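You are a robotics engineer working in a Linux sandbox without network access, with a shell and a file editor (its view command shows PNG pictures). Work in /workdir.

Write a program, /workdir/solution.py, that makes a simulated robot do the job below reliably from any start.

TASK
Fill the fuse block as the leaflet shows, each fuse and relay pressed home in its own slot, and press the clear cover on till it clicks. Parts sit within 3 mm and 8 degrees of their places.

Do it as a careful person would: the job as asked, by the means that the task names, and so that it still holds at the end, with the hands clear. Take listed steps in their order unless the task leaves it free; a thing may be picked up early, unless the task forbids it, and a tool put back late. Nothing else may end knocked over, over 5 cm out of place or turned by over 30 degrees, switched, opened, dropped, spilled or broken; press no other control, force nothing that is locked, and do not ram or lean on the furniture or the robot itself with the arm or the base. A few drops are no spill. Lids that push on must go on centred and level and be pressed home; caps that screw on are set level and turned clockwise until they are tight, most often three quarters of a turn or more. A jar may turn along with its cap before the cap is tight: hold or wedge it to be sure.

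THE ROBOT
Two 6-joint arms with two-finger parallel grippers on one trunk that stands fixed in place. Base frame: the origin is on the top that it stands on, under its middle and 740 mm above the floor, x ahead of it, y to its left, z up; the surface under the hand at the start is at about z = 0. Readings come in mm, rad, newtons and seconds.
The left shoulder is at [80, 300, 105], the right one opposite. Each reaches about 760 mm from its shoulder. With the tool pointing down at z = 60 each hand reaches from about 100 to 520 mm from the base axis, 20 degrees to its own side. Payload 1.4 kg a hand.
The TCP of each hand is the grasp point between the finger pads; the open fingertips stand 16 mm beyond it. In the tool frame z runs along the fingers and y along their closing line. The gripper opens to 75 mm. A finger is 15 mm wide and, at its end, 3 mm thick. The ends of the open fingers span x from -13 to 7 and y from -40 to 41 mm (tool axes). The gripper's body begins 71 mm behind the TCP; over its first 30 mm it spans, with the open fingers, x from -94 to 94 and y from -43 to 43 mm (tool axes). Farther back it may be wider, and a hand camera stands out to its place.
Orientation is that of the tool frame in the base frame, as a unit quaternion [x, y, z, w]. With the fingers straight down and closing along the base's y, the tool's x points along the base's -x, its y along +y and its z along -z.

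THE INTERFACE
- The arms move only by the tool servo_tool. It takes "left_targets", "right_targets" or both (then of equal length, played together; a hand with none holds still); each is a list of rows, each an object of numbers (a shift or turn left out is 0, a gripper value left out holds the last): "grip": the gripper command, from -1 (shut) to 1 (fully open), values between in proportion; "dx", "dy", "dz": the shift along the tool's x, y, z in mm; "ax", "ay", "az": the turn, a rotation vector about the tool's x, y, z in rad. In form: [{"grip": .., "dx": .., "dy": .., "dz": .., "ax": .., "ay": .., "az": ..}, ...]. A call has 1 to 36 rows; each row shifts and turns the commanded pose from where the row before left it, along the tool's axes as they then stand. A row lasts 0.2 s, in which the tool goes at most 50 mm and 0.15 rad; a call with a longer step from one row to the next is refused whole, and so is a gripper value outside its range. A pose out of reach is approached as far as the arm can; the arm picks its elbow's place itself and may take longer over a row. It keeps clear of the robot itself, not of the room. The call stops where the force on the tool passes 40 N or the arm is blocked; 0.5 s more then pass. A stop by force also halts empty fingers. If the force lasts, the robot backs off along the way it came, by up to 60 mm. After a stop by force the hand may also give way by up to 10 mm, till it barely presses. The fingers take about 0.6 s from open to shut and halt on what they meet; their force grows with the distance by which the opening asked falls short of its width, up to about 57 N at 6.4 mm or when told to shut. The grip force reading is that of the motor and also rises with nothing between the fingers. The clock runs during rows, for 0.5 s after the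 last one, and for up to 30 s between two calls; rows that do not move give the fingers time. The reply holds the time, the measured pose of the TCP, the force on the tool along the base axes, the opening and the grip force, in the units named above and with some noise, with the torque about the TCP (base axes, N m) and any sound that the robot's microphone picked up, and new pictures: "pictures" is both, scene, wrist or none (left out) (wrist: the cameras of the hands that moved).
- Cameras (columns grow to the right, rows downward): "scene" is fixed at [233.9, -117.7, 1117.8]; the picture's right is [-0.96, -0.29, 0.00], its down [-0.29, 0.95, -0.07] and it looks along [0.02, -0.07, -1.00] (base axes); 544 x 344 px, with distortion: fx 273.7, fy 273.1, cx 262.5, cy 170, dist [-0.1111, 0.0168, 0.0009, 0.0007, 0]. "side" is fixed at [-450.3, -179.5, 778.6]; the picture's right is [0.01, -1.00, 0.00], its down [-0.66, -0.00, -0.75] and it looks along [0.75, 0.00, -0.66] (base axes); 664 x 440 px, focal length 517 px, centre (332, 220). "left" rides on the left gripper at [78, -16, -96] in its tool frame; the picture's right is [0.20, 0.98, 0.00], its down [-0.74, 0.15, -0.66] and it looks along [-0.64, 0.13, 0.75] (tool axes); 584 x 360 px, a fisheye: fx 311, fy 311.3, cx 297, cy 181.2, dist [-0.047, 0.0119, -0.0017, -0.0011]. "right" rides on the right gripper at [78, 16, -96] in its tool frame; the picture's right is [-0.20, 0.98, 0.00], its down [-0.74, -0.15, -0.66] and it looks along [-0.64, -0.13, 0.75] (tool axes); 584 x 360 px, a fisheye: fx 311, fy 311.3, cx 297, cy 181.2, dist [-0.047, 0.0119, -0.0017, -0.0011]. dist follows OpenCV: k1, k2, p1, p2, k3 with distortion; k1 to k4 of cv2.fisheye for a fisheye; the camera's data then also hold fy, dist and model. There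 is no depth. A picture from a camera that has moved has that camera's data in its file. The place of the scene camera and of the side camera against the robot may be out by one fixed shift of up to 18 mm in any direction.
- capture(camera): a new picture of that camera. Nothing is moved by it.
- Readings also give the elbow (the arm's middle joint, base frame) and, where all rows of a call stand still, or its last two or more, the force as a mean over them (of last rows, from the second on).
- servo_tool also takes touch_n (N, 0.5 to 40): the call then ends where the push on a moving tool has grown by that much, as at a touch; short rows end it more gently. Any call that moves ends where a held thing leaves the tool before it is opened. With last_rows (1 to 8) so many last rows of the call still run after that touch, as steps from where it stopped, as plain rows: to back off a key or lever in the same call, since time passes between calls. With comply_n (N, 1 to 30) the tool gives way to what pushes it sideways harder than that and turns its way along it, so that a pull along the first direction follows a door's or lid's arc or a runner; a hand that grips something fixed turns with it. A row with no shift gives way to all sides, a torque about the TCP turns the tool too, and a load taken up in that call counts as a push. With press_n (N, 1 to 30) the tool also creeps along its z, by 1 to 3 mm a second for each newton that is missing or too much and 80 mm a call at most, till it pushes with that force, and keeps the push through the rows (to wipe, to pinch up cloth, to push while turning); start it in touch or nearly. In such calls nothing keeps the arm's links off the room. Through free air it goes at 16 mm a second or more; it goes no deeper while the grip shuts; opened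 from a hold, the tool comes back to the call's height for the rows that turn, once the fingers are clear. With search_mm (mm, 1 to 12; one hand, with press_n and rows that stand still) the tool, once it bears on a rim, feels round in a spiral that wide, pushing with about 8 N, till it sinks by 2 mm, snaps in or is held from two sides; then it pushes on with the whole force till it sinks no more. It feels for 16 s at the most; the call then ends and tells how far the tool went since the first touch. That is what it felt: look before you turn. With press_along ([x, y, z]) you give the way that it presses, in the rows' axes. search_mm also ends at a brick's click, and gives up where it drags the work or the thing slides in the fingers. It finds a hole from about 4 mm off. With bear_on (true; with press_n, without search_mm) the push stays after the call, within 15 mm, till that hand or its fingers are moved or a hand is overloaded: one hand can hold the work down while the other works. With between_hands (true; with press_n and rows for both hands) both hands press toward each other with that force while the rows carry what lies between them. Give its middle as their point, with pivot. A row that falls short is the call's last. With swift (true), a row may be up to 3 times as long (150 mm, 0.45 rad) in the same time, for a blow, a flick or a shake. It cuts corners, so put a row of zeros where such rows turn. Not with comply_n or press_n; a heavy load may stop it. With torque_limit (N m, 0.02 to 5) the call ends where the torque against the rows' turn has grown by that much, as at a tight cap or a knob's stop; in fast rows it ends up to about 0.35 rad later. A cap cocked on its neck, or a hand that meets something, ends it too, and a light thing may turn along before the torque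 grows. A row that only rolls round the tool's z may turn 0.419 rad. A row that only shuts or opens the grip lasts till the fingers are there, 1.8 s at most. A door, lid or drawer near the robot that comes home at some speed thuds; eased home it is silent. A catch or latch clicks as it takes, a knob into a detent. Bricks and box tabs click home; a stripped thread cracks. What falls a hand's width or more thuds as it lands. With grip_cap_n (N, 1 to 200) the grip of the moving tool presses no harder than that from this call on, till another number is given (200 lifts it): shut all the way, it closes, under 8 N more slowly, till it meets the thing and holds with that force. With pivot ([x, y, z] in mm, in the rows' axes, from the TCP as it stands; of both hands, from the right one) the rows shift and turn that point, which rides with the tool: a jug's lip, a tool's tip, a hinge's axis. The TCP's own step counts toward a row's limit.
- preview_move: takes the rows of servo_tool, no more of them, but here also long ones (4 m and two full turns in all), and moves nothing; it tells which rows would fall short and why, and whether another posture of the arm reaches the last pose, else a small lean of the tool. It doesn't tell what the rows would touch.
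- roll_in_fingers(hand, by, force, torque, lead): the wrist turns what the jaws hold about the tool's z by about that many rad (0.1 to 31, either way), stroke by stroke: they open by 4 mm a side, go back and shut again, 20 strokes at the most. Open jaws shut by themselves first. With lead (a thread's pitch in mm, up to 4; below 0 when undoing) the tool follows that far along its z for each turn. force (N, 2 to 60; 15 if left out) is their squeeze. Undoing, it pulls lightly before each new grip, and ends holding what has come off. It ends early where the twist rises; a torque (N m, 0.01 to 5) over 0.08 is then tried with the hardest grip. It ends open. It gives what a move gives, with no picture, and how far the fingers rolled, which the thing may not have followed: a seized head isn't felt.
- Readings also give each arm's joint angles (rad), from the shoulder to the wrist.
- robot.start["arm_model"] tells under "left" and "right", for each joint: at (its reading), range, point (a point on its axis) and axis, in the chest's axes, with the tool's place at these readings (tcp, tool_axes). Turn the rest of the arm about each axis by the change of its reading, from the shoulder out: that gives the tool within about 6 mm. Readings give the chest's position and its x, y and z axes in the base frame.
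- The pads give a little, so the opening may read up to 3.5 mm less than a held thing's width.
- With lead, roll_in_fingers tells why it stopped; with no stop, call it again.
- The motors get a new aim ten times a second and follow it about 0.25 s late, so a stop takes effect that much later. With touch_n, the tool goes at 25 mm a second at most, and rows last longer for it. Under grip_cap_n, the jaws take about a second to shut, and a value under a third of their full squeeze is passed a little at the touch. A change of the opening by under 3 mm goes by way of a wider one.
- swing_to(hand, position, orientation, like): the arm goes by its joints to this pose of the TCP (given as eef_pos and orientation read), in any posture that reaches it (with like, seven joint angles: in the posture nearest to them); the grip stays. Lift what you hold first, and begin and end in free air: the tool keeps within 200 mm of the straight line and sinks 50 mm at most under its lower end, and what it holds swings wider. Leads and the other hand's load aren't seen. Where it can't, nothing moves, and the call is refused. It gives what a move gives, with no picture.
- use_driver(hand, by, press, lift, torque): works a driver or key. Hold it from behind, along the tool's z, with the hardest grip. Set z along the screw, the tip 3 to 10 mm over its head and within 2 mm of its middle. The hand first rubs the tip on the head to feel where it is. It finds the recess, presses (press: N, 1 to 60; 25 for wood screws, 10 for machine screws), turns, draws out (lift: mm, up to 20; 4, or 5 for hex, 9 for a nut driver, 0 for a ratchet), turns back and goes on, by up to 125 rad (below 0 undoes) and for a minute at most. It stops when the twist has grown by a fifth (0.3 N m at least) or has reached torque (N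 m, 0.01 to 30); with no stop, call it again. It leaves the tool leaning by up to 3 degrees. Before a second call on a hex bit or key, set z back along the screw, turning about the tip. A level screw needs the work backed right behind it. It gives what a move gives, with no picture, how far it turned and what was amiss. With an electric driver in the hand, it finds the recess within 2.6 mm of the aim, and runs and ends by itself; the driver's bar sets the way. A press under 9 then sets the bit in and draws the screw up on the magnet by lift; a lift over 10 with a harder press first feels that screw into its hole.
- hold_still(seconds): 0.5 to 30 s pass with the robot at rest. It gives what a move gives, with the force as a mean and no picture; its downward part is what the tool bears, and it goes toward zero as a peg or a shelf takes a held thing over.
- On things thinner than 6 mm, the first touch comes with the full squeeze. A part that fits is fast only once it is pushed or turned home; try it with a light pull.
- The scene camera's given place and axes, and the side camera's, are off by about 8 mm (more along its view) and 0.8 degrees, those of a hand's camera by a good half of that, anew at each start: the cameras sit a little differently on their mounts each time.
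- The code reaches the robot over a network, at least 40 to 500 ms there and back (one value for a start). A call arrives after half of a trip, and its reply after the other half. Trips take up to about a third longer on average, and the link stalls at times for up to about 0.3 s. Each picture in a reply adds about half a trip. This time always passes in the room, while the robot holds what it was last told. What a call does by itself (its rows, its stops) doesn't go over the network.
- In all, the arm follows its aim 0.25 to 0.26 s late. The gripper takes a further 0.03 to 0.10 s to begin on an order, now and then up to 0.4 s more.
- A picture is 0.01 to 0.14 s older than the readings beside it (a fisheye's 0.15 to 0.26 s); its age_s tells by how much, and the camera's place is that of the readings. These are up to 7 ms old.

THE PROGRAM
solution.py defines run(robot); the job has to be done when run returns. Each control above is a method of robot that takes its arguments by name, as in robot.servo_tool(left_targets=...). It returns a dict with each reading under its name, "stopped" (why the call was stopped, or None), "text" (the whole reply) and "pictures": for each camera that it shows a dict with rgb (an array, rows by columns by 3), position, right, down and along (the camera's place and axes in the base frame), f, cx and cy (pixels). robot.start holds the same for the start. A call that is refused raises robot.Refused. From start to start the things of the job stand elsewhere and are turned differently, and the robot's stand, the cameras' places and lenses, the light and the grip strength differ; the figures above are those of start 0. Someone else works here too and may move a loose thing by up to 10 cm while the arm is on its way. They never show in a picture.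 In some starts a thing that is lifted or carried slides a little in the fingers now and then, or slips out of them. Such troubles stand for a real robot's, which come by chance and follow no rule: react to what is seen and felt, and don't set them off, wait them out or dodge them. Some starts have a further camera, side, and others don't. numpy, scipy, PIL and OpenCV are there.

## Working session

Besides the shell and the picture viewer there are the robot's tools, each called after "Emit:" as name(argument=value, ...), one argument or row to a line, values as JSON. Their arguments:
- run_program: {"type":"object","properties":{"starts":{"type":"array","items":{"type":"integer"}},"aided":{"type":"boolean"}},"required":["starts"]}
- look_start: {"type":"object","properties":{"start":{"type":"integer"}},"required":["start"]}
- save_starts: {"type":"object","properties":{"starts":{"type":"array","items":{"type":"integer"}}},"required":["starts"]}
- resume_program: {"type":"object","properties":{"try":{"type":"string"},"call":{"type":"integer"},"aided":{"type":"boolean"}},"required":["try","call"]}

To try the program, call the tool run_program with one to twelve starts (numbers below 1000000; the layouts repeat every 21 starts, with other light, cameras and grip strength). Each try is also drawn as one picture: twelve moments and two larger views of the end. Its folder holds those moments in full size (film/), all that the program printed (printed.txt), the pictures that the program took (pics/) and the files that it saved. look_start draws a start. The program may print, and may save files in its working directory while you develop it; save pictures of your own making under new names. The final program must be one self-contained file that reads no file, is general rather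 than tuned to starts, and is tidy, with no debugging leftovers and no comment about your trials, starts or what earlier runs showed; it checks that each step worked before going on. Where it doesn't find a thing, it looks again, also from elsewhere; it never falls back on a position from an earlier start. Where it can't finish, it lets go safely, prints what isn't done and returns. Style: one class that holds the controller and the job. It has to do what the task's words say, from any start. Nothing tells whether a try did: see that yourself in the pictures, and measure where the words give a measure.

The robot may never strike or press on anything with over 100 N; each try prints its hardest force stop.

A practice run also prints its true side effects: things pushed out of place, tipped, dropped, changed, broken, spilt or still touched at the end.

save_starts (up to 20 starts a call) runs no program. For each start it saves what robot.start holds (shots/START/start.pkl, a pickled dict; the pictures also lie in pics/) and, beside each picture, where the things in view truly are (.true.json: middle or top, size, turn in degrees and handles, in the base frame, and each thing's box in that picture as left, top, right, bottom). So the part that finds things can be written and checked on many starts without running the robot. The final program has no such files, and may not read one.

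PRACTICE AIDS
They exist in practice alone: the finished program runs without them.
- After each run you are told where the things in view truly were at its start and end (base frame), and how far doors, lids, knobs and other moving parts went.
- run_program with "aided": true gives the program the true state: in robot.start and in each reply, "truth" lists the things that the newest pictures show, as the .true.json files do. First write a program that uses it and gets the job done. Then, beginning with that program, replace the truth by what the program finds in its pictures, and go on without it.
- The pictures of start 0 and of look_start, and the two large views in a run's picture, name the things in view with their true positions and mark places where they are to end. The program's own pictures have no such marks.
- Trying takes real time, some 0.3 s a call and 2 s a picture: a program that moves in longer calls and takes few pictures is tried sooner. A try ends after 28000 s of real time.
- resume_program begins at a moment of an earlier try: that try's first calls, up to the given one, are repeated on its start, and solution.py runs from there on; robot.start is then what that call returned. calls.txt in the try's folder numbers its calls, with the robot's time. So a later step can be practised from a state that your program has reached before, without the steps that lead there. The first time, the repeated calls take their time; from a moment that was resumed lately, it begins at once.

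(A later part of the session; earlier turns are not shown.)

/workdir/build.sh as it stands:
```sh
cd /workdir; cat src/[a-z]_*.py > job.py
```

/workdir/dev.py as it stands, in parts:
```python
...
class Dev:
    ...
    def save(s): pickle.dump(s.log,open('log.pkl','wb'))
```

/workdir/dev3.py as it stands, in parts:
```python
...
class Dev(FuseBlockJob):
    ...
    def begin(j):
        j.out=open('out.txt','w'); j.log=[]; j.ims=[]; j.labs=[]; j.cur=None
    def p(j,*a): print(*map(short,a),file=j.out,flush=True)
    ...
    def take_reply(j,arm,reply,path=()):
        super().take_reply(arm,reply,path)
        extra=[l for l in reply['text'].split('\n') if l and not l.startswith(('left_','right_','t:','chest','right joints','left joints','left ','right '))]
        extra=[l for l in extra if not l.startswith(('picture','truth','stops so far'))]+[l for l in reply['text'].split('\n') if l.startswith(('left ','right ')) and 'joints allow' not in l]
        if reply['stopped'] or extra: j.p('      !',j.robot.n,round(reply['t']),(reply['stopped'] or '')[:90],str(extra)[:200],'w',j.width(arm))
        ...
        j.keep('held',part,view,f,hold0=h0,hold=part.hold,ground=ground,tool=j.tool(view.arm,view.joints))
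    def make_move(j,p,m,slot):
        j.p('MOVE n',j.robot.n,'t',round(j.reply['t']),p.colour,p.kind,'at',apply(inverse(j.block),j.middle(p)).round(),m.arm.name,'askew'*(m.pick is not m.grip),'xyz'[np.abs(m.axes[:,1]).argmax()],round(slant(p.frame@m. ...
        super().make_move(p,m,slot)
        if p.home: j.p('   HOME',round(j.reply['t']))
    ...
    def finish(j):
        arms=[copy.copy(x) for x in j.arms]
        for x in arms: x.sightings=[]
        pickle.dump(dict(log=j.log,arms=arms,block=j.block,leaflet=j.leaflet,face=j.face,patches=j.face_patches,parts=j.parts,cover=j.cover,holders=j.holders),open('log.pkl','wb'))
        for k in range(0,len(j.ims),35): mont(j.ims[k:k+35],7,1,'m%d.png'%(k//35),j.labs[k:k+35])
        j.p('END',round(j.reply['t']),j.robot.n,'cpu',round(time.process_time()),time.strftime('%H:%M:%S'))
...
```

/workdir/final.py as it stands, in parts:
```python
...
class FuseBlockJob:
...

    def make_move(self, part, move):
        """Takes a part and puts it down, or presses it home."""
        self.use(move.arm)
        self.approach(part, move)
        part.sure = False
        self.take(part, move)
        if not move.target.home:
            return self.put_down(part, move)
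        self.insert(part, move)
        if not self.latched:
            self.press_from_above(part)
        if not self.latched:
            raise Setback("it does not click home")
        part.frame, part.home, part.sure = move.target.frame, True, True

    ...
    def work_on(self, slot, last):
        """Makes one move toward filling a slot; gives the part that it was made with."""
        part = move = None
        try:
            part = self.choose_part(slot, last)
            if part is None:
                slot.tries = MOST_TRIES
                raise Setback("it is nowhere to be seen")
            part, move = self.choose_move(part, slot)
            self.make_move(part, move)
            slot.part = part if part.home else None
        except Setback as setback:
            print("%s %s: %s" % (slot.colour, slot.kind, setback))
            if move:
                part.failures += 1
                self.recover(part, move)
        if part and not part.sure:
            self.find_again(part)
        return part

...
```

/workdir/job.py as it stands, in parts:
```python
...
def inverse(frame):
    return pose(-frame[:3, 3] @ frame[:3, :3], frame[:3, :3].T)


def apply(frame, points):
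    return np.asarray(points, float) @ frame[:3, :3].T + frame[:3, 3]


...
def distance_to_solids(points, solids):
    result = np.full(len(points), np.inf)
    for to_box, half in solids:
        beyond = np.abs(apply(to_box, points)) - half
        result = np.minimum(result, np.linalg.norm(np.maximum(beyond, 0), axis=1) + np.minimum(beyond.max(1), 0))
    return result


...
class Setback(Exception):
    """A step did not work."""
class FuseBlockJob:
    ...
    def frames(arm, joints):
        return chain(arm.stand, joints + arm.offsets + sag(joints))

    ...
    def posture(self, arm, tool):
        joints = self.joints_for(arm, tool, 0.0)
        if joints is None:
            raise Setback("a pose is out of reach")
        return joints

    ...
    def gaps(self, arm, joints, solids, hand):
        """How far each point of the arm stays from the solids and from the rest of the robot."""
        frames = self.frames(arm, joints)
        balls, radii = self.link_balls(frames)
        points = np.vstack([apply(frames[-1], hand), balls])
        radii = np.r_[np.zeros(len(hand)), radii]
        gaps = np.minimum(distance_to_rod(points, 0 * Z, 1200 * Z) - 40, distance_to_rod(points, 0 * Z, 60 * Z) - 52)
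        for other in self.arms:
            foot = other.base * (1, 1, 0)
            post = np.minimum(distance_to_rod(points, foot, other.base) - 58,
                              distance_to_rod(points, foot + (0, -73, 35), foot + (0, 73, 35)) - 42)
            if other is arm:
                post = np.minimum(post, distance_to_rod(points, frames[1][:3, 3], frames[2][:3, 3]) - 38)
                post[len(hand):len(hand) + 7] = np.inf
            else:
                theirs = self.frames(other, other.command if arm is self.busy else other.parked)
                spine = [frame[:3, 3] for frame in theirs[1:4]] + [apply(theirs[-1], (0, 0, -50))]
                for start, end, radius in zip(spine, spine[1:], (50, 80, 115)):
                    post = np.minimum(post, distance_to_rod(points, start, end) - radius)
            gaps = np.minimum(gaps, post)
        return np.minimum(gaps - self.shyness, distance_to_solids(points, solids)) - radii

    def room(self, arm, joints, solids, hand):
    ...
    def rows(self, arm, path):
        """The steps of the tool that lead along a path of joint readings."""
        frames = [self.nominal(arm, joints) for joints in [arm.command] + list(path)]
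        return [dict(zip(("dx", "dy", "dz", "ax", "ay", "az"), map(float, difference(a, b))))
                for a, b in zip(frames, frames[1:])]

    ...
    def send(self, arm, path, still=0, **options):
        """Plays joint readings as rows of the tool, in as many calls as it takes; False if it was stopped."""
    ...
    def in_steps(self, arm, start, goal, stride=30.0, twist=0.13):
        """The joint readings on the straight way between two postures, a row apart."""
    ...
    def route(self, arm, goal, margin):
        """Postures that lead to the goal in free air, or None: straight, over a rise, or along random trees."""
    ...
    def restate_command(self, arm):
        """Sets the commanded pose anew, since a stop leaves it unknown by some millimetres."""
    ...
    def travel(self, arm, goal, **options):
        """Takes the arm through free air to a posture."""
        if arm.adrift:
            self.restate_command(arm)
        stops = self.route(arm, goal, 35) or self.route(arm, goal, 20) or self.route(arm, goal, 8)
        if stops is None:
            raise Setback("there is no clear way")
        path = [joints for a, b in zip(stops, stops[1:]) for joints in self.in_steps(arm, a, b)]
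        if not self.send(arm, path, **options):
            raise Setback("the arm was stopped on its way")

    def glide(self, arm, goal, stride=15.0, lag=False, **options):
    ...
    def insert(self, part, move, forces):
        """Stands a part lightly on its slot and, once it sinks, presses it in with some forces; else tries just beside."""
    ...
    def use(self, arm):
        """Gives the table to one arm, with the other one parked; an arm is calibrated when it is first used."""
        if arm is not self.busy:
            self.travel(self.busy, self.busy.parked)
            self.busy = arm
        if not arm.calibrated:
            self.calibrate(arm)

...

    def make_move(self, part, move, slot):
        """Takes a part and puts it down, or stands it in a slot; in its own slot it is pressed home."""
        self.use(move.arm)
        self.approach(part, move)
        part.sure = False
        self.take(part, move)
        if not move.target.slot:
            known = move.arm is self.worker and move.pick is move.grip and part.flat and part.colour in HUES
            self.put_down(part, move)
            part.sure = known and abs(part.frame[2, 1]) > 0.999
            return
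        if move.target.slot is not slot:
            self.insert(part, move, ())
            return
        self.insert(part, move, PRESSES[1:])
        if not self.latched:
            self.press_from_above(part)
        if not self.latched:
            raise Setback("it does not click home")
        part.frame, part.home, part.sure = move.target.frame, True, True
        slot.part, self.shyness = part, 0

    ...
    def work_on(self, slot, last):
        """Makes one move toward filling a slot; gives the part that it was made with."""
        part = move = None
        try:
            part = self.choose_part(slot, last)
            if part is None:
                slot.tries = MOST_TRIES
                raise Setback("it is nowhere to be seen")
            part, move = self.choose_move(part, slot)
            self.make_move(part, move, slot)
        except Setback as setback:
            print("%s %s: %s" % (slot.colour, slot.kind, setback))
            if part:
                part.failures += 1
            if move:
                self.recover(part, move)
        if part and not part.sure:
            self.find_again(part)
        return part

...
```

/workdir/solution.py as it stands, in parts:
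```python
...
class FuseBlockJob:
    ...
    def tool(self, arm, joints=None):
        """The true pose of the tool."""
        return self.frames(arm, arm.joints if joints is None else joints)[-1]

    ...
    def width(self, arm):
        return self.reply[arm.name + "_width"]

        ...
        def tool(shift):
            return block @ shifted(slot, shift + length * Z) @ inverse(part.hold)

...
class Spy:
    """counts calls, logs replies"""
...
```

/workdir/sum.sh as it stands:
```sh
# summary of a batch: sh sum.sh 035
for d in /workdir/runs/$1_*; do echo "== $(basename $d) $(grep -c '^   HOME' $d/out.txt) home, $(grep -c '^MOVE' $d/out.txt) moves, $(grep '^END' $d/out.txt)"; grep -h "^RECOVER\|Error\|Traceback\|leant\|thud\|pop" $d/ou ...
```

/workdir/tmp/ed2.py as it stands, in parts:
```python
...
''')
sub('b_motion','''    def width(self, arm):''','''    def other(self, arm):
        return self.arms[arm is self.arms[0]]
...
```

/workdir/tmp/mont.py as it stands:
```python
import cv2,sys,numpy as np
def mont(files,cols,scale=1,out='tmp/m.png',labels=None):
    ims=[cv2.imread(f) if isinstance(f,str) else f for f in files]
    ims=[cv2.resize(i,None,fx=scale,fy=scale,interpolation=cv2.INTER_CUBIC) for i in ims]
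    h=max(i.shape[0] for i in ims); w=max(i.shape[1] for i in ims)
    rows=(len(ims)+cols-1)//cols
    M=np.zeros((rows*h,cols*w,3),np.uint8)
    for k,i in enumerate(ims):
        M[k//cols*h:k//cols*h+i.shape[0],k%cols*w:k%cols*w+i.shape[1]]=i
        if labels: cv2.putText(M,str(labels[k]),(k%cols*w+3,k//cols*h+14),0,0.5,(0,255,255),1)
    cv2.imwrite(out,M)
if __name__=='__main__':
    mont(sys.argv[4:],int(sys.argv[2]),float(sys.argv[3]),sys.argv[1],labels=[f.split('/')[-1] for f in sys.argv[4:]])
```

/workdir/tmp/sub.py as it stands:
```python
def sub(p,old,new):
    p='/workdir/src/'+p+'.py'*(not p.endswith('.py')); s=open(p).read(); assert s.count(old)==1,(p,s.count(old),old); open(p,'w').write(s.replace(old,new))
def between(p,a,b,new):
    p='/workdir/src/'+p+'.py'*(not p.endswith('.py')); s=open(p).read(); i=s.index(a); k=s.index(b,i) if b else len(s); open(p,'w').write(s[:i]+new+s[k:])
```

```bash
cd /workdir; python3 - <<'E'
import sys; sys.path.insert(0,'tmp')
from sub import *
sub('b_motion','''        """How far each point of the arm stays from the solids and from the rest of the robot."""''',
'''        """How far each point of the arm stays from the solids and from the rest of the robot.

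        The last gap is that of the wrist from the first joint's axis, near which the robot cannot follow rows.
        """''')
sub('b_motion','''        return np.minimum(gaps - self.shyness, distance_to_solids(points, solids)) - radii
''','''        outward = apply(inverse(frames[0]), frames[4][:3, 3])[0]
        return np.r_[np.minimum(gaps - self.shyness, distance_to_solids(points, solids)) - radii, outward - 50]
''')
sub('b_motion','''        """Takes the arm through free air to a posture."""
        if arm.adrift:
            self.restate_command(arm)
        stops = self.route(arm, goal, 35) or self.route(arm, goal, 20) or self.route(arm, goal, 8)
        if stops is None:
            raise Setback("there is no clear way")
        path = [joints for a, b in zip(stops, stops[1:]) for joints in self.in_steps(arm, a, b)]
        if not self.send(arm, path, **options):
            raise Setback("the arm was stopped on its way")
''','''        """Takes the arm through free air to a posture; where the robot shies from a way, it tries another."""
        for _ in range(3):
            if arm.adrift:
                self.restate_command(arm)
            stops = self.route(arm, goal, 35) or self.route(arm, goal, 20) or self.route(arm, goal, 8)
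            if stops is None:
                break
            if self.send(arm, [joints for a, b in zip(stops, stops[1:]) for joints in self.in_steps(arm, a, b)], **options):
                return
            if self.reply["stopped"]:
                raise Setback(self.reply["stopped"])
        raise Setback("there is no clear way")
''')
sub('y_job','''    def make_move(self, part, move, slot):
        """Takes a part and puts it down, or stands it in a slot; in its own slot it is pressed home."""
        self.use(move.arm)''','''    def make_move(self, part, move):
        """Takes a part and puts it down, or stands it in a slot; in a slot for its colour it is pressed home."""
        slot = move.target.slot
        self.use(move.arm)''')
sub('y_job','''        if not move.target.slot:
            known''','''        if not slot:
            known''')
sub('y_job','''        if move.target.slot is not slot:
''','''        if slot.colour != part.colour:
''')
sub('y_job','self.make_move(part, move, slot)','self.make_move(part, move)')
E
sed -i 's/def make_move(j,p,m,slot):/def make_move(j,p,m):/; s/super().make_move(p,m,slot)/super().make_move(p,m)/; s/'"'HOME' if m.target.slot is slot else"'/'"'HOME' if m.target.slot and m.target.slot.colour==p.colour else"'/' dev3.py; grep -n "make_move" dev3.py tmp/t_plan2.py; sh build.sh; python3 tmp/lint.py job.py; cat tmp/t_plan2.py | head -70; grep -h "left the tool" runs/*/out.txt | cut -c1-160; grep -l "left the tool" runs/*/out.txt
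```

```text
dev3.py:35:    def make_move(j,p,m):
dev3.py:37:        super().make_move(p,m)
from t_plan import *
W=pickle.load(open('/workdir/tmp/worlds.pkl','rb'))
def seen_world(s):
    j=world(s)
    if s in W:
        L=W[s]; j.arms,j.block,j.leaflet=L['arms'],L['block'],L['leaflet']; j.holders,j.cover,j.parts=L['holders'],L['cover'],L['parts']
        j.worker=next(a for a in j.arms if a.name==L['worker']); j.helper=next(a for a in j.arms if a.name!=L['worker'])
        for a in j.arms: a.parked=np.array([-a.sign*1.95,-0.4,1.7,1.3,0,0])
        for p in j.parts+[j.cover]: p.shape=SHAPES[p.kind]
    for p in j.parts+[j.cover]:
        if p: p.failures=0
    for a in j.arms: a.calibrated=True
    return j
if __name__=='__main__':
  for s in map(int,sys.argv[1:]):
    j=seen_world(s); o=[]; t0=time.time(); j.survey=j.use=lambda *a: None
    for slot in sorted(j.slots,key=lambda s:(list(BODIES).index(s.kind),j.distance_to_slot(s))):
        txt='%s%s%+d:'%(slot.kind[0],slot.colour[0],slot.place[0,3]); p=None
        for k in range(5):
            t1=time.time(); p=j.choose_part(slot,p)
            if p is None: txt+='--'; break
            try: q,m=j.choose_move(p,slot)
            except Setback: txt+='FAIL'; break
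            txt+='%s%s%s%s%d%s/%d%s'%('N'*(q is not p),'H'*(m.arm is j.helper),'~'*(m.pick is not m.grip),'xyz'[np.abs(m.axes[:,1]).argmax()],round(slant(q.frame@m.pick)/DEG),'v'*int((q.frame@m.pick)[2,0]<-.5),round(slant(m.target.frame@m.grip)/DEG),'' if m.target.slot is slot else 'S%+d,'%m.target.slot.place[0,3] if m.target.slot else ('F,' if m.target.frame[2,3]>40 else 'T,'))
            if m.pick is not m.grip: txt+='[c%.1f o%.0f]'%(m.cost,m.opening-m.span)
            if time.time()-t1>8: txt+='(%ds)'%(time.time()-t1)
            q.frame=m.target.frame; q.sure=True
            if not m.target.slot:
                R=levelled(q.frame[:3,:3])
                if q.kind=='small' and R[2,2]>.9: R=R@turn(X*np.pi/2)
                q.frame=j.resting(q.shape,R,j.middle(q)*(1,1,0)+j.lowest(q.frame,q.shape.corners)*Z)
            if m.target.slot is slot: break
        if p: p.home=p.sure=True; p.frame=j.block@slot.place; slot.part=p
        o.append(txt)
    print(s,'d%d'%j.distance_to_slot(j.slots[-1]),' '.join(x for x in o if not re.fullmatch(r'.*:[xy]\d{1,2}/\d{1,2}',x) or int(x.split('/')[-1])>20),round(time.time()-t0),flush=True)
      ! 88 247 stopped in row 22 (right hand): the held thing left the tool; the commanded pose is now th ['stopped in row 22 (right hand): the held thing left 
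runs/045_start75/out.txt
```

```bash
cd /workdir; cat > e6.py <<'E'
"""development only: opens the hand in mid-carry, to practise the recovery"""
from dev3 import *
import os
class Dropper(Dev):
    def send(j,arm,path,still=0,**o):
        part=next((p for p in j.parts+[j.cover] if p and p.carried),None)
        if part and j.in_travel and len(path)>=4 and part.kind in j.todo and (part.kind=='cover' or j.rng.random()<0.45):
            j.todo.remove(part.kind); k=int(len(path)*j.rng.uniform(0.3,1.0))
            if not super().send(arm,path[:max(k,1)]): return False
            j.p('DROP',part.colour,part.kind,k,len(path),apply(inverse(j.block),j.tool(arm)[:3,3]).round())
            j.take_reply(arm,j.robot.servo_tool(**{arm.name+'_targets':[{'grip':min(1.0,2*(j.width(arm)+14)/75-1)}]*4}))
            j.take_reply(arm,j.robot.servo_tool(**{arm.name+'_targets':[{'grip':-1.0}]*2}))
            j.reply=dict(j.reply,stopped='dropped for practice'); arm.adrift=True
            return False
        return super().send(arm,path,still,**o)
    def travel(j,*a,**k):
        j.in_travel=True
        try: super().travel(*a,**k)
        finally: j.in_travel=False
def run(robot):
    j=Dropper(Spy(robot)); j.begin(); j.p('start',time.strftime('%H:%M:%S'))
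    j.in_travel=False; j.todo=['small','small','maxi','relay','relay','cover']; j.rng=np.random.default_rng(int(os.getcwd().split('start')[-1]))
    try: j.run()
    except Exception: j.p(traceback.format_exc()); print('crashed')
    j.finish()
E
printf 'import sys; sys.path.insert(0,"/workdir")\nfrom e6 import run\n' > solution.py; cd tmp; timeout 560 python3 t_plan2.py 0 1 2 5 12 14 16 18 19 2>&1 | cut -c1-330
```

```text
0 d287 sy+0:y40/40 mo+0:z30v/30T,x35/55 mg+58:x0/0F,x40/50 rg+58:y30v/30T,x0/0 5
1 d239 sy+0:x30v/30 mg+58:x0/0F,x40/50S-58,x0/0 mo+0:z25/25F,x40/50 mg-58:x5/5F,x35/55 2
2 d251 sy+0:x35/33T,x0/0F,x40/50S-70,x0/0 sr-70:z17/15F,x40/50 mg+58:x15/15F,x40/50 mo+0:x35v/35F,x45/45 mg-58:x5/5F,x40/50 rw-58:-- 4
5 d253 sr+70:x35v/35S-70,x0/0 sb-35:Hx5/5T,x0/0F,x40/50 sr-70:z20/20F,x40/50 mg+58:z40v/40F,x35/55 mo+0:x17/5F,x40/50 mg-58:x5/5F,x35/55 3
12 d274 sy+0:z10/10F,x45/45 sr-70:~x30v/30F,[c6.8 o14]x40/50 mg+58:z30v/30F,x35/55 mo+0:x0/0F,x35/55 mg-58:x0/0F,x40/50 rg+0:y0/0T,y35/45T,x5/5 cb+0:y25/25 7
14 d257 mo+0:x5/5F,x35/55 mg-58:x35/55 mg+58:z25/25F,x40/50 rg+58:-- cb+0:y40v/40F,y5/5 2
16 d308 sb+35:x25/25 mg+58:Hz25/25F,x40/50 mo+0:z40v/40F,x40/50 mg-58:~x4/20F,[c1.5 o14]x45/45 cb+0:y25/25 3
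18 d262 mg+58:x0/0F,x40/50 mo+0:x0/0F,x40/50 mg-58:x6/5F,x40/50 cb+0:y35v/35F,y15/15 3
19 d229 mg+58:~x5/5F,[c1.3 o14]x40/50S-58,x0/0 mo+0:x0/0F,x40/50 mg-58:x0/0F,x40/50 rg+0:x25/55T,y0/0 4
```

Emit:
run_program(
  starts=[52,63,64,66,69,76],
  aided=true,
)

```text
start 52: the program ran to its end; ended at 1563 s after 785 calls; force stops 0; side effects: none; picture: runs/046_start52/film.png
truly, at the start (base frame, mm): blue small fuse middle [375.0, -5.0, 10.0], turned -67.0 degrees; yellow small fuse middle [156.0, -106.0, 10.0], turned -125.0 degrees; blue small fuse middle [93.0, -99.0, 10.0], turned -39.0 degrees; red small fuse middle [283.0, 1.0, 10.0], turned 143.0 degrees; green maxi fuse middle [387.0, -65.0, 5.0], turned -149.0 degrees; orange maxi fuse middle [264.0, -371.0, 5.0], turned -163.0 degrees; green maxi fuse middle [111.0, -51.0, 5.0], turned 40.0 degrees; white cube relay middle [281.0, -301.0, 19.0], turned 118.0 degrees; grey cube relay middle [574.0, -218.0, 19.0], turned -126.0 degrees; grey cube relay middle [417.0, -430.0, 19.0], turned -123.0 degrees; clear fuse cover middle [645.0, -380.0, 33.0], turned 131.0 degrees; relay holder middle [534.0, -442.0, 9.0], turned -45.0 degrees; leaflet middle [564.0, -21.0, 133.0], turned -45.0 degrees; fuse holder middle [180.0, -32.0, 9.0], turned -45.0 degrees
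truly, at the end (base frame, mm): blue small fuse middle [321.0, -223.0, 47.0], turned 135.0 degrees; yellow small fuse middle [346.0, -248.0, 47.0], turned 135.0 degrees; blue small fuse middle [370.0, -273.0, 47.0], turned 135.0 degrees; red small fuse middle [296.0, -199.0, 47.0], turned 135.0 degrees; green maxi fuse middle [327.0, -185.0, 48.0], turned 135.0 degrees; green maxi fuse middle [409.0, -268.0, 48.0], turned 135.0 degrees; white cube relay middle [359.0, -153.0, 52.0], turned -45.0 degrees; grey cube relay middle [399.0, -194.0, 52.0], turned -45.0 degrees; grey cube relay middle [441.0, -235.0, 52.0], turned -45.0 degrees; clear fuse cover middle [370.0, -215.0, 71.0], turned 134.0 degrees; fuse holder middle [180.0, -32.0, 9.0], turned -45.0 degrees; leaflet middle [565.0, -21.0, 133.0], turned -45.0 degrees; pin holder middle [-336.0, 647.0, 10.0], turned -45.0 degrees
blue small: dropped for practice
blue small: it does not lie as thought
blue small: it does not lie as thought
blue small: dropped for practice
green maxi: dropped for practice
white relay: it does not lie as thought
grey relay: dropped for practice
grey relay: dropped for practice
black cover: dropped for practice
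black cover: it does not lie as thought
black cover: it does not click home
crashed

start 63: the program ran to its end; ended at 1831 s after 822 calls; force stops 0; side effects: none; picture: runs/046_start63/film.png
truly, at the start (base frame, mm): red small fuse middle [351.0, -4.0, 10.0], turned 166.0 degrees; blue small fuse middle [410.0, -51.0, 10.0], turned 127.0 degrees; yellow small fuse middle [109.0, 120.0, 10.0], turned -11.0 degrees; blue small fuse middle [218.0, -35.0, 10.0], turned 105.0 degrees; red small fuse middle [346.0, -56.0, 10.0], turned -127.0 degrees; green maxi fuse middle [280.0, -16.0, 16.0], turned 142.0 degrees; orange maxi fuse middle [180.0, 248.0, 5.0], turned 61.0 degrees; green maxi fuse middle [113.0, -166.0, 5.0], turned -154.0 degrees; white cube relay middle [289.0, -320.0, 19.0], turned -96.0 degrees; grey cube relay middle [338.0, -428.0, 19.0], turned 160.0 degrees; grey cube relay middle [599.0, -407.0, 19.0], turned 155.0 degrees; clear fuse cover middle [539.0, -246.0, 33.0], turned -25.0 degrees; relay holder middle [463.0, -371.0, 9.0], turned -45.0 degrees; leaflet middle [512.0, 83.0, 133.0], turned -47.0 degrees; fuse holder middle [110.0, 39.0, 9.0], turned -45.0 degrees
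truly, at the end (base frame, mm): red small fuse middle [324.0, -227.0, 47.0], turned 135.0 degrees; blue small fuse middle [250.0, -153.0, 47.0], turned 135.0 degrees; yellow small fuse middle [275.0, -178.0, 47.0], turned -45.0 degrees; blue small fuse middle [300.0, -202.0, 48.0], turned -45.0 degrees; red small fuse middle [226.0, -128.0, 47.0], turned 135.0 degrees; green maxi fuse middle [338.0, -196.0, 48.0], turned 135.0 degrees; orange maxi fuse middle [297.0, -156.0, 48.0], turned 135.0 degrees; green maxi fuse middle [256.0, -115.0, 48.0], turned 135.0 degrees; white cube relay middle [61.0, -26.0, 19.0], turned 119.0 degrees; grey cube relay middle [329.0, -124.0, 52.0], turned -45.0 degrees; grey cube relay middle [370.0, -165.0, 52.0], turned -45.0 degrees; clear fuse cover middle [539.0, -246.0, 33.0], turned -25.0 degrees
yellow small: dropped for practice
yellow small: dropped for practice
green maxi: it does not lie as thought
green maxi: dropped for practice
orange maxi: the arm was stopped on its way
white relay: dropped for practice
white relay: dropped for practice
white relay: the hand was stopped above it
white relay: no hand can take it
white relay: the hand was stopped above it
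white relay: the hand was stopped above it
white relay: no hand can take it
white relay: no hand can take it
white relay: no hand can take it
white relay: no hand can take it
Not done: white relay, black cover

start 64: the program ran to its end; ended at 2153 s after 979 calls; force stops 0; side effects: none; picture: runs/046_start64/film.png
truly, at the start (base frame, mm): red small fuse middle [188.0, 159.0, 10.0], turned 19.0 degrees; blue small fuse middle [136.0, -272.0, 10.0], turned 159.0 degrees; yellow small fuse middle [341.0, 185.0, 10.0], turned 144.0 degrees; blue small fuse middle [155.0, -121.0, 10.0], turned 144.0 degrees; red small fuse middle [132.0, 28.0, 10.0], turned 9.0 degrees; green maxi fuse middle [104.0, -107.0, 5.0], turned 39.0 degrees; orange maxi fuse middle [377.0, 120.0, 5.0], turned 39.0 degrees; green maxi fuse middle [403.0, -4.0, 5.0], turned 134.0 degrees; white cube relay middle [310.0, -540.0, 19.0], turned 36.0 degrees; grey cube relay middle [381.0, -116.0, 19.0], turned -143.0 degrees; grey cube relay middle [373.0, -306.0, 19.0], turned 18.0 degrees; clear fuse cover middle [436.0, -454.0, 33.0], turned -104.0 degrees; relay holder middle [215.0, -440.0, 9.0], turned -90.0 degrees; fuse holder middle [255.0, 100.0, 9.0], turned -90.0 degrees; leaflet middle [565.0, -78.0, 133.0], turned -91.0 degrees
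truly, at the end (base frame, mm): red small fuse middle [219.0, -240.0, 47.0], turned -90.0 degrees; blue small fuse middle [219.0, -135.0, 48.0], turned 90.0 degrees; yellow small fuse middle [219.0, -170.0, 47.0], turned -90.0 degrees; blue small fuse middle [219.0, -205.0, 47.0], turned 90.0 degrees; red small fuse middle [219.0, -100.0, 47.0], turned -90.0 degrees; green maxi fuse middle [250.0, -112.0, 48.0], turned 90.0 degrees; orange maxi fuse middle [250.0, -170.0, 48.0], turned 90.0 degrees; green maxi fuse middle [250.0, -228.0, 49.0], turned -90.0 degrees; white cube relay middle [295.0, -112.0, 52.0], turned -90.0 degrees; grey cube relay middle [295.0, -228.0, 52.0], turned -90.0 degrees; grey cube relay middle [295.0, -170.0, 52.0], turned -90.0 degrees; clear fuse cover middle [279.0, -250.0, 68.0], turned 85.0 degrees; relay holder middle [215.0, -440.0, 9.0], turned -90.0 degrees
yellow small: dropped for practice
yellow small: dropped for practice
blue small: the arm was stopped on its way
green maxi: dropped for practice
grey relay: dropped for practice
grey relay: no hand can take it
grey relay: dropped for practice
black cover: dropped for practice
black cover: no hand can take it
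black cover: no hand can take it
black cover: no hand can take it
black cover: no hand can take it
black cover: no hand can take it
black cover: no hand can take it
black cover: no hand can take it
black cover: no hand can take it
black cover: no hand can take it
black cover: it does not lie as thought
black cover: no hand can take it
Not done: black cover

start 66: the program ran to its end; ended at 1501 s after 646 calls; force stops 0; side effects: none; picture: runs/046_start66/film.png
truly, at the start (base frame, mm): red small fuse middle [295.0, 46.0, 10.0], turned -110.0 degrees; blue small fuse middle [527.0, -206.0, 3.0], turned -143.0 degrees; yellow small fuse middle [76.0, -56.0, 3.0], turned -126.0 degrees; blue small fuse middle [231.0, 11.0, 10.0], turned -14.0 degrees; red small fuse middle [308.0, -39.0, 10.0], turned 87.0 degrees; green maxi fuse middle [413.0, -87.0, 5.0], turned 131.0 degrees; orange maxi fuse middle [349.0, -16.0, 5.0], turned 138.0 degrees; green maxi fuse middle [105.0, -63.0, 5.0], turned -52.0 degrees; white cube relay middle [562.0, -270.0, 19.0], turned 59.0 degrees; grey cube relay middle [472.0, -140.0, 19.0], turned -11.0 degrees; grey cube relay middle [349.0, -376.0, 19.0], turned 20.0 degrees; clear fuse cover middle [691.0, -374.0, 33.0], turned -27.0 degrees; relay holder middle [534.0, -442.0, 9.0], turned -45.0 degrees; fuse holder middle [180.0, -32.0, 9.0], turned -45.0 degrees; leaflet middle [548.0, 1.0, 133.0], turned -47.0 degrees
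truly, at the end (base frame, mm): red small fuse middle [395.0, -298.0, 47.0], turned -45.0 degrees; blue small fuse middle [370.0, -273.0, 47.0], turned -45.0 degrees; yellow small fuse middle [346.0, -248.0, 47.0], turned -45.0 degrees; blue small fuse middle [321.0, -223.0, 47.0], turned -45.0 degrees; red small fuse middle [296.0, -199.0, 47.0], turned 135.0 degrees; green maxi fuse middle [327.0, -185.0, 48.0], turned 135.0 degrees; orange maxi fuse middle [396.0, -288.0, 59.0], turned 65.0 degrees; green maxi fuse middle [409.0, -267.0, 49.0], turned 135.0 degrees; white cube relay middle [562.0, -270.0, 19.0], turned 59.0 degrees; grey cube relay middle [269.0, -472.0, 19.0], turned -42.0 degrees; grey cube relay middle [302.0, -305.0, 19.0], turned 20.0 degrees; clear fuse cover middle [691.0, -374.0, 33.0], turned -27.0 degrees
yellow small: dropped for practice
blue small: dropped for practice
orange maxi: dropped for practice
orange maxi: the fingers did not close on it squarely
orange maxi: the fingers did not close on it squarely
orange maxi: the fingers did not close on it squarely
orange maxi: the fingers did not close on it squarely
orange maxi: the fingers did not close on it squarely
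orange maxi: the fingers did not close on it squarely
orange maxi: the fingers did not close on it squarely
orange maxi: the fingers did not close on it squarely
orange maxi: the fingers did not close on it squarely
orange maxi: the fingers did not close on it squarely
Not done: orange maxi, white relay, grey relay, grey relay, black cover

start 69: the program ran to its end; ended at 906 s after 456 calls; force stops 0; side effects: none; picture: runs/046_start69/film.png
truly, at the start (base frame, mm): red small fuse middle [208.0, 45.0, 10.0], turned -128.0 degrees; blue small fuse middle [93.0, -104.0, 10.0], turned 75.0 degrees; yellow small fuse middle [162.0, -163.0, 10.0], turned -72.0 degrees; blue small fuse middle [153.0, -118.0, 10.0], turned -175.0 degrees; red small fuse middle [329.0, -333.0, 10.0], turned -1.0 degrees; green maxi fuse middle [359.0, -25.0, 5.0], turned 111.0 degrees; orange maxi fuse middle [254.0, 72.0, 5.0], turned 54.0 degrees; green maxi fuse middle [508.0, -150.0, 5.0], turned 106.0 degrees; white cube relay middle [367.0, -380.0, 19.0], turned -175.0 degrees; grey cube relay middle [413.0, -83.0, 19.0], turned 9.0 degrees; grey cube relay middle [557.0, -198.0, 19.0], turned 18.0 degrees; clear fuse cover middle [666.0, -379.0, 33.0], turned 137.0 degrees; relay holder middle [534.0, -442.0, 9.0], turned -45.0 degrees; fuse holder middle [180.0, -32.0, 9.0], turned -45.0 degrees; leaflet middle [593.0, -1.0, 133.0], turned -45.0 degrees
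truly, at the end (base frame, mm): red small fuse middle [395.0, -298.0, 47.0], turned 135.0 degrees; blue small fuse middle [321.0, -224.0, 47.0], turned 135.0 degrees; yellow small fuse middle [346.0, -248.0, 47.0], turned -45.0 degrees; blue small fuse middle [370.0, -273.0, 47.0], turned 135.0 degrees; red small fuse middle [296.0, -199.0, 47.0], turned 135.0 degrees; green maxi fuse middle [409.0, -267.0, 49.0], turned 135.0 degrees; orange maxi fuse middle [368.0, -226.0, 48.0], turned 135.0 degrees; green maxi fuse middle [327.0, -185.0, 48.0], turned 135.0 degrees; white cube relay middle [358.0, -153.0, 52.0], turned -45.0 degrees; grey cube relay middle [400.0, -194.0, 52.0], turned -45.0 degrees; grey cube relay middle [441.0, -236.0, 52.0], turned -45.0 degrees; clear fuse cover middle [375.0, -219.0, 66.0], turned 135.0 degrees
orange maxi: dropped for practice
black cover: dropped for practice
All parts are home and the cover is on.

start 76: the program ran to its end; ended at 1395 s after 719 calls; force stops 0; side effects: none; picture: runs/046_start76/film.png
truly, at the start (base frame, mm): red small fuse middle [463.0, -100.0, 10.0], turned -76.0 degrees; blue small fuse middle [520.0, -119.0, 10.0], turned -35.0 degrees; yellow small fuse middle [142.0, -134.0, 10.0], turned -104.0 degrees; blue small fuse middle [357.0, -15.0, 10.0], turned -167.0 degrees; red small fuse middle [165.0, 69.0, 10.0], turned -77.0 degrees; green maxi fuse middle [325.0, -52.0, 5.0], turned -143.0 degrees; orange maxi fuse middle [168.0, -191.0, 5.0], turned -17.0 degrees; green maxi fuse middle [431.0, -52.0, 5.0], turned 147.0 degrees; white cube relay middle [566.0, -322.0, 19.0], turned -41.0 degrees; grey cube relay middle [314.0, -341.0, 19.0], turned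 -37.0 degrees; grey cube relay middle [228.0, -308.0, 19.0], turned -126.0 degrees; clear fuse cover middle [709.0, -348.0, 33.0], turned -142.0 degrees; relay holder middle [534.0, -442.0, 9.0], turned -45.0 degrees; fuse holder middle [180.0, -32.0, 9.0], turned -45.0 degrees; leaflet middle [593.0, -1.0, 133.0], turned -45.0 degrees
truly, at the end (base frame, mm): red small fuse middle [296.0, -199.0, 47.0], turned -45.0 degrees; blue small fuse middle [321.0, -223.0, 47.0], turned -45.0 degrees; yellow small fuse middle [346.0, -248.0, 47.0], turned -45.0 degrees; blue small fuse middle [370.0, -273.0, 47.0], turned 135.0 degrees; red small fuse middle [395.0, -298.0, 47.0], turned 135.0 degrees; green maxi fuse middle [409.0, -267.0, 49.0], turned 135.0 degrees; orange maxi fuse middle [368.0, -226.0, 49.0], turned 135.0 degrees; green maxi fuse middle [327.0, -185.0, 49.0], turned -45.0 degrees; white cube relay middle [359.0, -153.0, 52.0], turned -45.0 degrees; grey cube relay middle [441.0, -236.0, 52.0], turned -45.0 degrees; grey cube relay middle [400.0, -194.0, 52.0], turned -45.0 degrees; clear fuse cover middle [618.0, -406.0, 45.0], turned -163.0 degrees
red small: dropped for practice
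green maxi: dropped for practice
white relay: dropped for practice
white relay: dropped for practice
black cover: dropped for practice
black cover: it does not lie as thought
black cover: it does not lie as thought
black cover: it does not lie as thought
black cover: it does not lie as thought
black cover: it does not lie as thought
black cover: it does not lie as thought
black cover: it does not lie as thought
black cover: it does not lie as thought
black cover: it does not lie as thought
black cover: it does not lie as thought
black cover: it does not lie as thought
Not done: black cover
```

```bash
cd /workdir; sh sum.sh 046 | grep == ; for s in 52 76; do echo "=== $s"; sed -n '/^DROP black cover/,$p' runs/046_start$s/out.txt | grep -v "miss\|worths\|scan" | cut -c1-190 | head -48; done
```

```text
== 046_start52 11 home, 31 moves, END 1562 785 cpu 102 04:19:09
== 046_start63 10 home, 27 moves, END 1831 821 cpu 251 04:23:39
== 046_start64 11 home, 29 moves, END 2153 978 cpu 164 04:26:34
== 046_start66 7 home, 26 moves, END 1501 646 cpu 106 04:16:58
== 046_start69 12 home, 17 moves, END 906 456 cpu 55 04:08:07
== 046_start76 11 home, 33 moves, END 1395 719 cpu 103 04:16:47
=== 52
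DROP black cover 10 18 [282. -90. 155.]
      ! 676 1370  ['heard: thud'] w 27.40
RECOVER 677 dropped for practice w 0.00 True
FIND AGAIN 679 black cover
   parts cb[297, -110]
MOVE n 692 t 1394 black cover at [ 297. -110.   14.] right  y 25 25 open 27.20 27.20 HOME [ 0.  0. 36.]
      confirm 0.76 0.45 0.12 0.18 [ 7.95 -2.93  0.46 -0.    0.04  0.21]
       T-me [-11.3  -0.9  10.4] yaw 137.0 tilt 8 (me 0)
RECOVER 695 it does not lie as thought w 27.30 False
FIND AGAIN 695 black cover
   parts cb[301, -113]
MOVE n 707 t 1415 black cover at [ 301. -113.   13.] right  y 25 25 open 27.20 27.20 HOME [ 0.  0. 36.]
      confirm 0.74 0.49 0.20 0.20 [ 6.    0.11  0.17 -0.06  0.05  0.09]
       T-me [-16.    8.2  11. ] yaw 137.0 tilt 8 (me 0)
      closed 13.80 [3.77 1.56 3.17]
      held False 6 moved [-1.4  -0.09 -8.28] [-0.72  0.78 -0.06] [0.59 0.05] w 13.50 T-me [-18.3   2.1   2.4] yaw 135.0 tilt 2 (me 1)
      note [ 0.    0.    2.06 -0.5  -1.88  6.  ] False T-me [-18.    2.5   1.7] yaw 134.0 tilt 1 (me 1)
      press 12.00 True False [-0.3 -0.3  9.1]
      note [ 3.05 -0.68 -5.34  5.  ] False T-me [-17.6   2.    1.1] yaw 134.0 tilt 3 (me 1)
      press 20.00 True False [-0.3  1.1 18.5]
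      press 28.00 True False [-0.8 -0.1 23.6]
      press 36.00 False False [-0.8 -0.1 23.6]
      press 12.00 True False [ 0.3  0.4 15. ]
      press 20.00 True False [-0.8  0.3 21.7]
      press 28.00 True False [ 0.9  0.2 27.9]
      press 36.00 True False [ 0.7  0.4 36.1]
RECOVER 740 it does not click home w 0.00 False
FIND AGAIN 740 black cover
   parts 
SURVEY 752 1496
Traceback (most recent call last):
  File "/workdir/e6.py", line 23, in run
    try: j.run()
         ~~~~~^^
  File "/workdir/job.py", line 2090, in run
    self.fill_block()
    ~~~~~~~~~~~~~~~^^
  File "/workdir/job.py", line 2078, in fill_block
    last = self.work_on(slot, last)
  File "/workdir/dev3.py", line 56, in work_on
    j.checkpoint(); return super().work_on(slot,last)
                           ~~~~~~~~~~~~~~~^^^^^^^^^^^
  File "/workdir/job.py", line 2035, in work_on
    part = self.choose_part(slot, last)
  File "/workdir/job.py", line 1971, in choose_part
    self.survey([])
    ~~~~~~~~~~~^^^^
  File "/workdir/dev3.py", line 52, in survey
=== 76
DROP black cover 10 21 [305. -16. 165.]
      ! 552 1100  ['heard: thud'] w 27.20
RECOVER 553 dropped for practice w 0.20 True
FIND AGAIN 555 black cover
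   parts cb[304, 50]
MOVE n 565 t 1118 black cover at [304.  50.  14.] right  y 40 40 open 27.20 27.20 to [ 165. -225.    4.]
      confirm 0.29 0.36 0.12 0.67 [-0.56 -6.43  1.98 -0.05  0.01 -3.52]
       T-me [-12.9  -8.3  10.9] yaw -163.0 tilt 6 (me 0)
RECOVER 568 it does not lie as thought w 26.70 False
FIND AGAIN 568 black cover
   parts cb[311, 49]
MOVE n 580 t 1147 black cover at [311.  49.  13.] right  y 50 50 open 27.20 27.20 to [ 165. -225.    4.]
      confirm 0.31 0.15 0.14 1.00 [-0.01  0.04  0.7  -0.   -0.01 10.68]
       T-me [-16.9  -2.5  11.6] yaw -163.0 tilt 6 (me 0)
RECOVER 583 it does not lie as thought w 27.10 False
FIND AGAIN 583 black cover
   parts cb[309, 55]
MOVE n 592 t 1168 black cover at [309.  55.  13.] right  y 45 45 open 27.20 27.20 to [ 165. -225.    4.]
      confirm 0.14 0.07 0.15 0.83 [-0.43 -4.15  2.49 -0.05 -0.   -8.74]
       T-me [-20.1  -8.6  12.4] yaw -163.0 tilt 6 (me 0)
RECOVER 595 it does not lie as thought w 27.00 False
FIND AGAIN 595 black cover
   parts cb[314, 40]
MOVE n 607 t 1194 black cover at [314.  40.  13.] right  y 45 45 open 27.20 27.20 to [ 165. -225.    4.]
      confirm 0.08 0.13 0.06 0.85 [-0.08  0.08 -1.37 -0.02  0.   23.92]
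       T-me [-13.7   6.2  12.3] yaw -163.0 tilt 6 (me 0)
RECOVER 610 it does not lie as thought w 27.10 False
FIND AGAIN 610 black cover
   parts cb[313, 49]
MOVE n 622 t 1220 black cover at [313.  49.  13.] right  y 45 45 open 27.20 27.20 to [ 165. -225.    4.]
      confirm 0.11 0.30 0.07 0.85 [ 0.25  3.34 -0.43  0.07  0.02 -1.1 ]
       T-me [-18.5  -0.9  11.7] yaw -163.0 tilt 6 (me 0)
RECOVER 625 it does not lie as thought w 27.60 False
FIND AGAIN 625 black cover
   parts cb[315, 51]
MOVE n 637 t 1244 black cover at [315.  51.  13.] right  y 45 45 open 27.20 27.20 to [ 165. -225.    4.]
      confirm 0.19 0.24 0.20 0.82 [ 0.32  3.35 -2.02 -0.06  0.02 -6.75]
       T-me [-21.1  -0.8  11.7] yaw -163.0 tilt 6 (me 0)
RECOVER 640 it does not lie as thought w 26.90 False
FIND AGAIN 640 black cover
   parts cb[310, 49]
MOVE n 649 t 1264 black cover at [310.  49.  14.] right  y 45 45 open 27.20 27.20 to [ 165. -225.    4.]
      confirm 0.10 0.34 0.07 0.84 [ 0.1   1.33  0.92  0.06  0.04 -0.2 ]
       T-me [-16.2  -3.1  11.1] yaw -163.0 tilt 6 (me 0)
RECOVER 652 it does not lie as thought w 26.50 False
FIND AGAIN 652 black cover
   parts cb[306, 51]
MOVE n 664 t 1292 black cover at [306.  51.  13.] right  y 40 40 open 27.20 27.20 to [ 165. -225.    4.]
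```

```bash
cd /workdir; for s in 64; do echo "=== $s"; sed -n '/^DROP black cover/,$p' runs/046_start$s/out.txt | grep -v "miss\|worths\|scan" | cut -c1-190 | head -20; done; echo == 66;  sed -n '/^DROP orange/,$p' runs/046_start66/out.txt | grep -v "miss\|worths\|scan" | cut -c1-190 | head -34; echo == 63; sed -n '/^DROP white/,$p' runs/046_start63/out.txt | grep -v "worths\|scan\|peak" | cut -c1-190 | sed -n '10,50p'
```

```text
=== 64
DROP black cover 25 37 [ 43.  21. 188.]
RECOVER 723 dropped for practice w 0.20 True
FIND AGAIN 724 black cover
   parts 
SURVEY 734 1531
   parts cb[-560, -162]
FIND AGAIN 773 black cover
   parts 
SURVEY 831 1797
   parts cb[-545, 122]
FIND AGAIN 871 black cover
   parts cb[-612, 143]
FIND AGAIN 879 black cover
   parts cb[-630, -60]
FIND AGAIN 885 black cover
   parts cb[-624, 291]
FIND AGAIN 891 black cover
   parts cb[-616, 53]
FIND AGAIN 897 black cover
   parts cb[-626, 109]
== 66
DROP orange maxi 20 25 [  3. -16. 139.]
      ! 427 986  ['heard: thud'] w 41.90
RECOVER 428 dropped for practice w 0.00 True
FIND AGAIN 430 orange maxi
      resolve maxi orange False [ 0.2   0.14 -0.2  26.83  0.55  0.01  0.08  0.5 ] False
      resolve maxi orange True [ 0.01 -0.05 -0.14 30.12  0.22  0.03  0.23  0.13] False
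      peak 0.67 [ 76.5 -28.5   6. ]
      peak 0.38 [139.5 -19.5 -31. ]
      peak 0.26 [145.5 -61.5 -40. ]
      resolve maxi orange True [ 1.12  0.68  0.64 -0.9   0.8   0.56  0.67  0.21] True
   parts rg[105, -254] rw[168, 96] mg[-304, -88]/90 rg[9, -112] mo[68, -32]/90 cb[333, 114]
MOVE n 452 t 1034 orange maxi at [ 68. -32.  14.] right askew y 6 5 open 26.31 22.90 to [10. 28. 15.]
      confirm 0.82 0.88 0.69 0.00 [ 0.04  0.53 -0.32 -0.06 -0.03  0.16]
       T-me [-2.4  1.9  0.6] yaw 55.0 tilt 90 (me 90)
      closed 12.60 [-3.87 -2.93 -0.28]
RECOVER 459 the fingers did not close on it squarely w 26.60 False
FIND AGAIN 460 orange maxi
      resolve maxi orange True [ 1.17  0.77  0.63  0.41  0.83  0.78  0.74 -0.01] True
   parts rg[105, -254] rw[168, 96] mg[-304, -88]/90 rg[9, -112] mo[68, -33]/90 cb[333, 114]
MOVE n 466 t 1067 orange maxi at [ 68. -33.  15.] right askew y 1 0 open 23.71 22.90 to [ 9. 28. 15.]
      confirm 0.58 0.72 0.62 0.00 [ 0.09 -0.17  0.24 -0.15 -0.01 -0.04]
       T-me [-1.5  2.3  0.4] yaw 66.0 tilt 90 (me 90)
      closed 12.70 [-2.23 -2.01 -0.28]
RECOVER 473 the fingers did not close on it squarely w 23.80 False
FIND AGAIN 474 orange maxi
      resolve maxi orange True [ 0.93  0.7   0.47  0.36  0.71  0.42  0.57 -0.05] True
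   parts rg[105, -254] rw[168, 96] mg[-304, -88]/90 rg[9, -112] mo[68, -34]/90 cb[333, 114]
MOVE n 480 t 1101 orange maxi at [ 68. -34.  15.] right  y 0 0 open 22.90 22.90 to [ 9. 28. 15.]
      confirm 0.54 0.74 0.59 0.00 [ 0.06  0.08 -0.2  -0.09 -0.01  0.  ]
       T-me [-1.4  1.8  0.4] yaw 97.0 tilt 90 (me 90)
      closed 12.60 [-1.71 -1.47 -0.09]
RECOVER 487 the fingers did not close on it squarely w 22.60 False
FIND AGAIN 488 orange maxi
      resolve maxi orange True [ 1.07  0.61  0.5  -0.55  0.75  0.46  0.73  0.24] True
== 63
      confirm 0.42 0.82 0.37 0.12 [-0.26 -0.79 -0.16  0.15  0.03 -0.02]
       T-me [-1.   1.7  0.1] yaw 139.0 tilt 90 (me 90)
      miss [ 1.71 -0.84  3.09]
      miss [-0.86  0.28 -1.55]
      closed 27.10 [ 0.21 -0.12 -0.1 ]
FIND AGAIN 554 white relay
      resolve relay white True [1.09 0.73 0.81 0.48 0.85 0.52 0.54 0.  ] True
   parts rg[223, -174] rg[391, 26] rw[344, -255]/90 cb[234, 97]
MOVE n 560 t 1136 white relay at [ 344. -255.  -30.] right  y 35 45 open 41.40 41.40 to [-194.  103.  -31.]
      confirm 0.98 0.90 0.60 0.00 [-0.05 -0.91 -0.64  0.27  0.02 -0.11]
       T-me [6.5 2.2 0.1] yaw -40.0 tilt 90 (me 90)
      miss [-0.32  0.16 -0.96]
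      closed 26.90 [ 0.41  0.43 -0.41]
FIND AGAIN 572 white relay
      resolve relay white True [ 1.09  0.57  0.97  0.3   0.98 -0.11  0.4   0.  ] True
   parts rg[223, -174] rg[391, 26] rw[-194, 103] cb[234, 97]
MOVE n 578 t 1174 white relay at [-194.  103.  -19.] right  y 0 0 open 41.40 41.40 HOME [-58.  35.   0.]
      confirm 0.99 0.95 0.20 0.00 [-0.06 -0.46  0.17 -0.   -0.02 -0.08]
       T-me [-1.3 -0.1 -0.1] yaw 154.0 tilt 0 (me 0)
      miss [-0.68  1.13 -0.28]
      closed 27.30 [-0.   -0.78 -2.17]
DROP white relay 18 33 [-103.   34.  138.]
      ! 587 1192  ['heard: thud, thud'] w 41.00
RECOVER 588 dropped for practice w 0.00 True
FIND AGAIN 590 white relay
      resolve relay grey True [ 0.14  0.05 -0.04 -2.03  0.19 -0.6   0.29  0.  ] False
      resolve relay grey True [-0.03 -0.03  0.02  2.29  0.11 -0.73  0.1   0.  ] False
      resolve relay white True [0.97 0.65 0.38 2.36 0.77 0.46 0.83 0.  ] True
   parts rg[223, -174] rg[391, 26] rw[-260, -85]/180 cb[234, 97]
MOVE n 609 t 1236 white relay at [-260.  -85.  -31.] right askew x 14 5 open 48.39 41.40 to [ 345. -255.  -18.]
      confirm 0.24 0.80 0.82 0.00 [-0.35 -0.35 -0.16  0.04 -0.03  0.59]
       T-me [ 0.4 -2.7 -0.3] yaw 119.0 tilt 180 (me 180)
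      miss [-0.14 -0.35 -1.19]
      ! 614 1257  ["right hand out of reach, approached as far as the arm can: row 2 (row 2: the arm would meet the robot's body; short by 4.0 mm and 0.0 rad)"] w 48.00
RECOVER 614 the hand was stopped above it w 48.00 False
FIND AGAIN 615 white relay
      resolve relay white True [1.05 0.71 0.5  1.27 0.83 0.04 0.86 0.  ] True
   parts rg[223, -174] rg[391, 26] rw[-260, -86]/180 cb[234, 97]
FIND AGAIN 622 white relay
      resolve relay white True [1.01 0.63 0.27 2.03 0.75 0.72 0.83 0.  ] False
      resolve relay white True [1.09 0.62 0.27 1.68 0.78 0.78 0.84 0.  ] False
```

```bash
cd /workdir; tail -12 runs/046_start52/out.txt | cut -c1-160; grep -B6 -A3 "was stopped on its way" runs/046_start63/out.txt runs/046_start64/out.txt | cut -c1-230; python3 - <<'E'
from PIL import Image
ims=[Image.open('runs/046_start%d/film.png'%s).crop((0,600,640,1000)) for s in (52,63,64,66,76,69)]
m=Image.new('RGB',(1280,1200))
for i,im in enumerate(ims): m.paste(im,(i%2*640,i//2*400))
m.save('tmp/v1.png')
E
```

```text
                           shifted(frame, LID[2] * Z), "black", (8, 5, 3, 0, 0))
  File "/workdir/job.py", line 1209, in fit_level
    return self.fit_shape(views, shape, frame, colour, prior, reaches)[0]
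           ~~~~~~~~~~~~~~^^^^^^^^^^^^^^^^^^^^^^^^^^^^^^^^^^^^^^^^^^^^^
  File "/workdir/job.py", line 1023, in fit_shape
    usual = np.r_[np.full(3, 10.0), np.ones(3), np.tile((1.0, 1.0, 0.4), count - 1), 0.01, 0.01, 0.4 if count > 1 else 0.12]
                                                ~~~~~~~^^^^^^^^^^^^^^^^^^^^^^^^^^^^
    c = c.reshape(-1, n).repeat(nrep, 0)
ValueError: negative dimensions are not allowed

END 1562 785 cpu 102 04:19:09
runs/046_start63/out.txt-      press 20.00 True True [ 0.1  0.3 16.4]
runs/046_start63/out.txt-   HOME 738
runs/046_start63/out.txt-MOVE n 374 t 738 orange maxi at [-365.  194.  -40.] right  z 30 30 open 48.30 48.30 to [ 345. -244.  -40.]
runs/046_start63/out.txt-      confirm 0.88 0.95 0.89 0.25 [ 0.19 -0.48  1.43  0.03 -0.11 -0.1 ]
runs/046_start63/out.txt-       T-me [-3.7 -1.4  1. ] yaw 61.0 tilt 90 (me 90)
runs/046_start63/out.txt-      ! 378 750  ['right hand out of reach, approached as far as the arm can: row 2 (row 2: the arm would meet the other arm; short by 5.0 mm and 0.0 rad)'] w 48.40
runs/046_start63/out.txt:RECOVER 378 the arm was stopped on its way w 48.40 False
runs/046_start63/out.txt-      ! 379 751  ['right hand out of reach, approached as far as the arm can: row 1 (row 1: the arm would meet the other arm; short by 9.0 mm and 0.0 rad)'] w 48.40
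runs/046_start63/out.txt-FIND AGAIN 379 orange maxi
runs/046_start63/out.txt-      worths []
--
runs/046_start64/out.txt-   HOME 524
runs/046_start64/out.txt-MOVE n 244 t 524 blue small at [ 102. -124.  -31.] right  y 5 5 open 19.10 19.10 HOME [-35. -41.   0.]
runs/046_start64/out.txt-      ! 246 530  ["right hand out of reach, approached as far as the arm can: row 15 (row 15: the arm would meet the robot's body; short by 3.0 mm and 0.017 rad)"] w 19.10
runs/046_start64/out.txt-      confirm 0.86 0.82 0.20 0.00 [-0.14  0.3  -0.02 -0.01  0.   -1.03]
runs/046_start64/out.txt-       T-me [-0.7 -0.2  0.5] yaw 159.0 tilt 0 (me 0)
runs/046_start64/out.txt-      ! 250 537  ["right hand out of reach, approached as far as the arm can: row 1 (row 1: the arm would meet the robot's body; short by 6.0 mm and 0.017 rad)"] w 19.10
runs/046_start64/out.txt:RECOVER 250 the arm was stopped on its way w 19.10 False
runs/046_start64/out.txt-FIND AGAIN 251 blue small
runs/046_start64/out.txt-      worths []
runs/046_start64/out.txt-      scan 0.76
```

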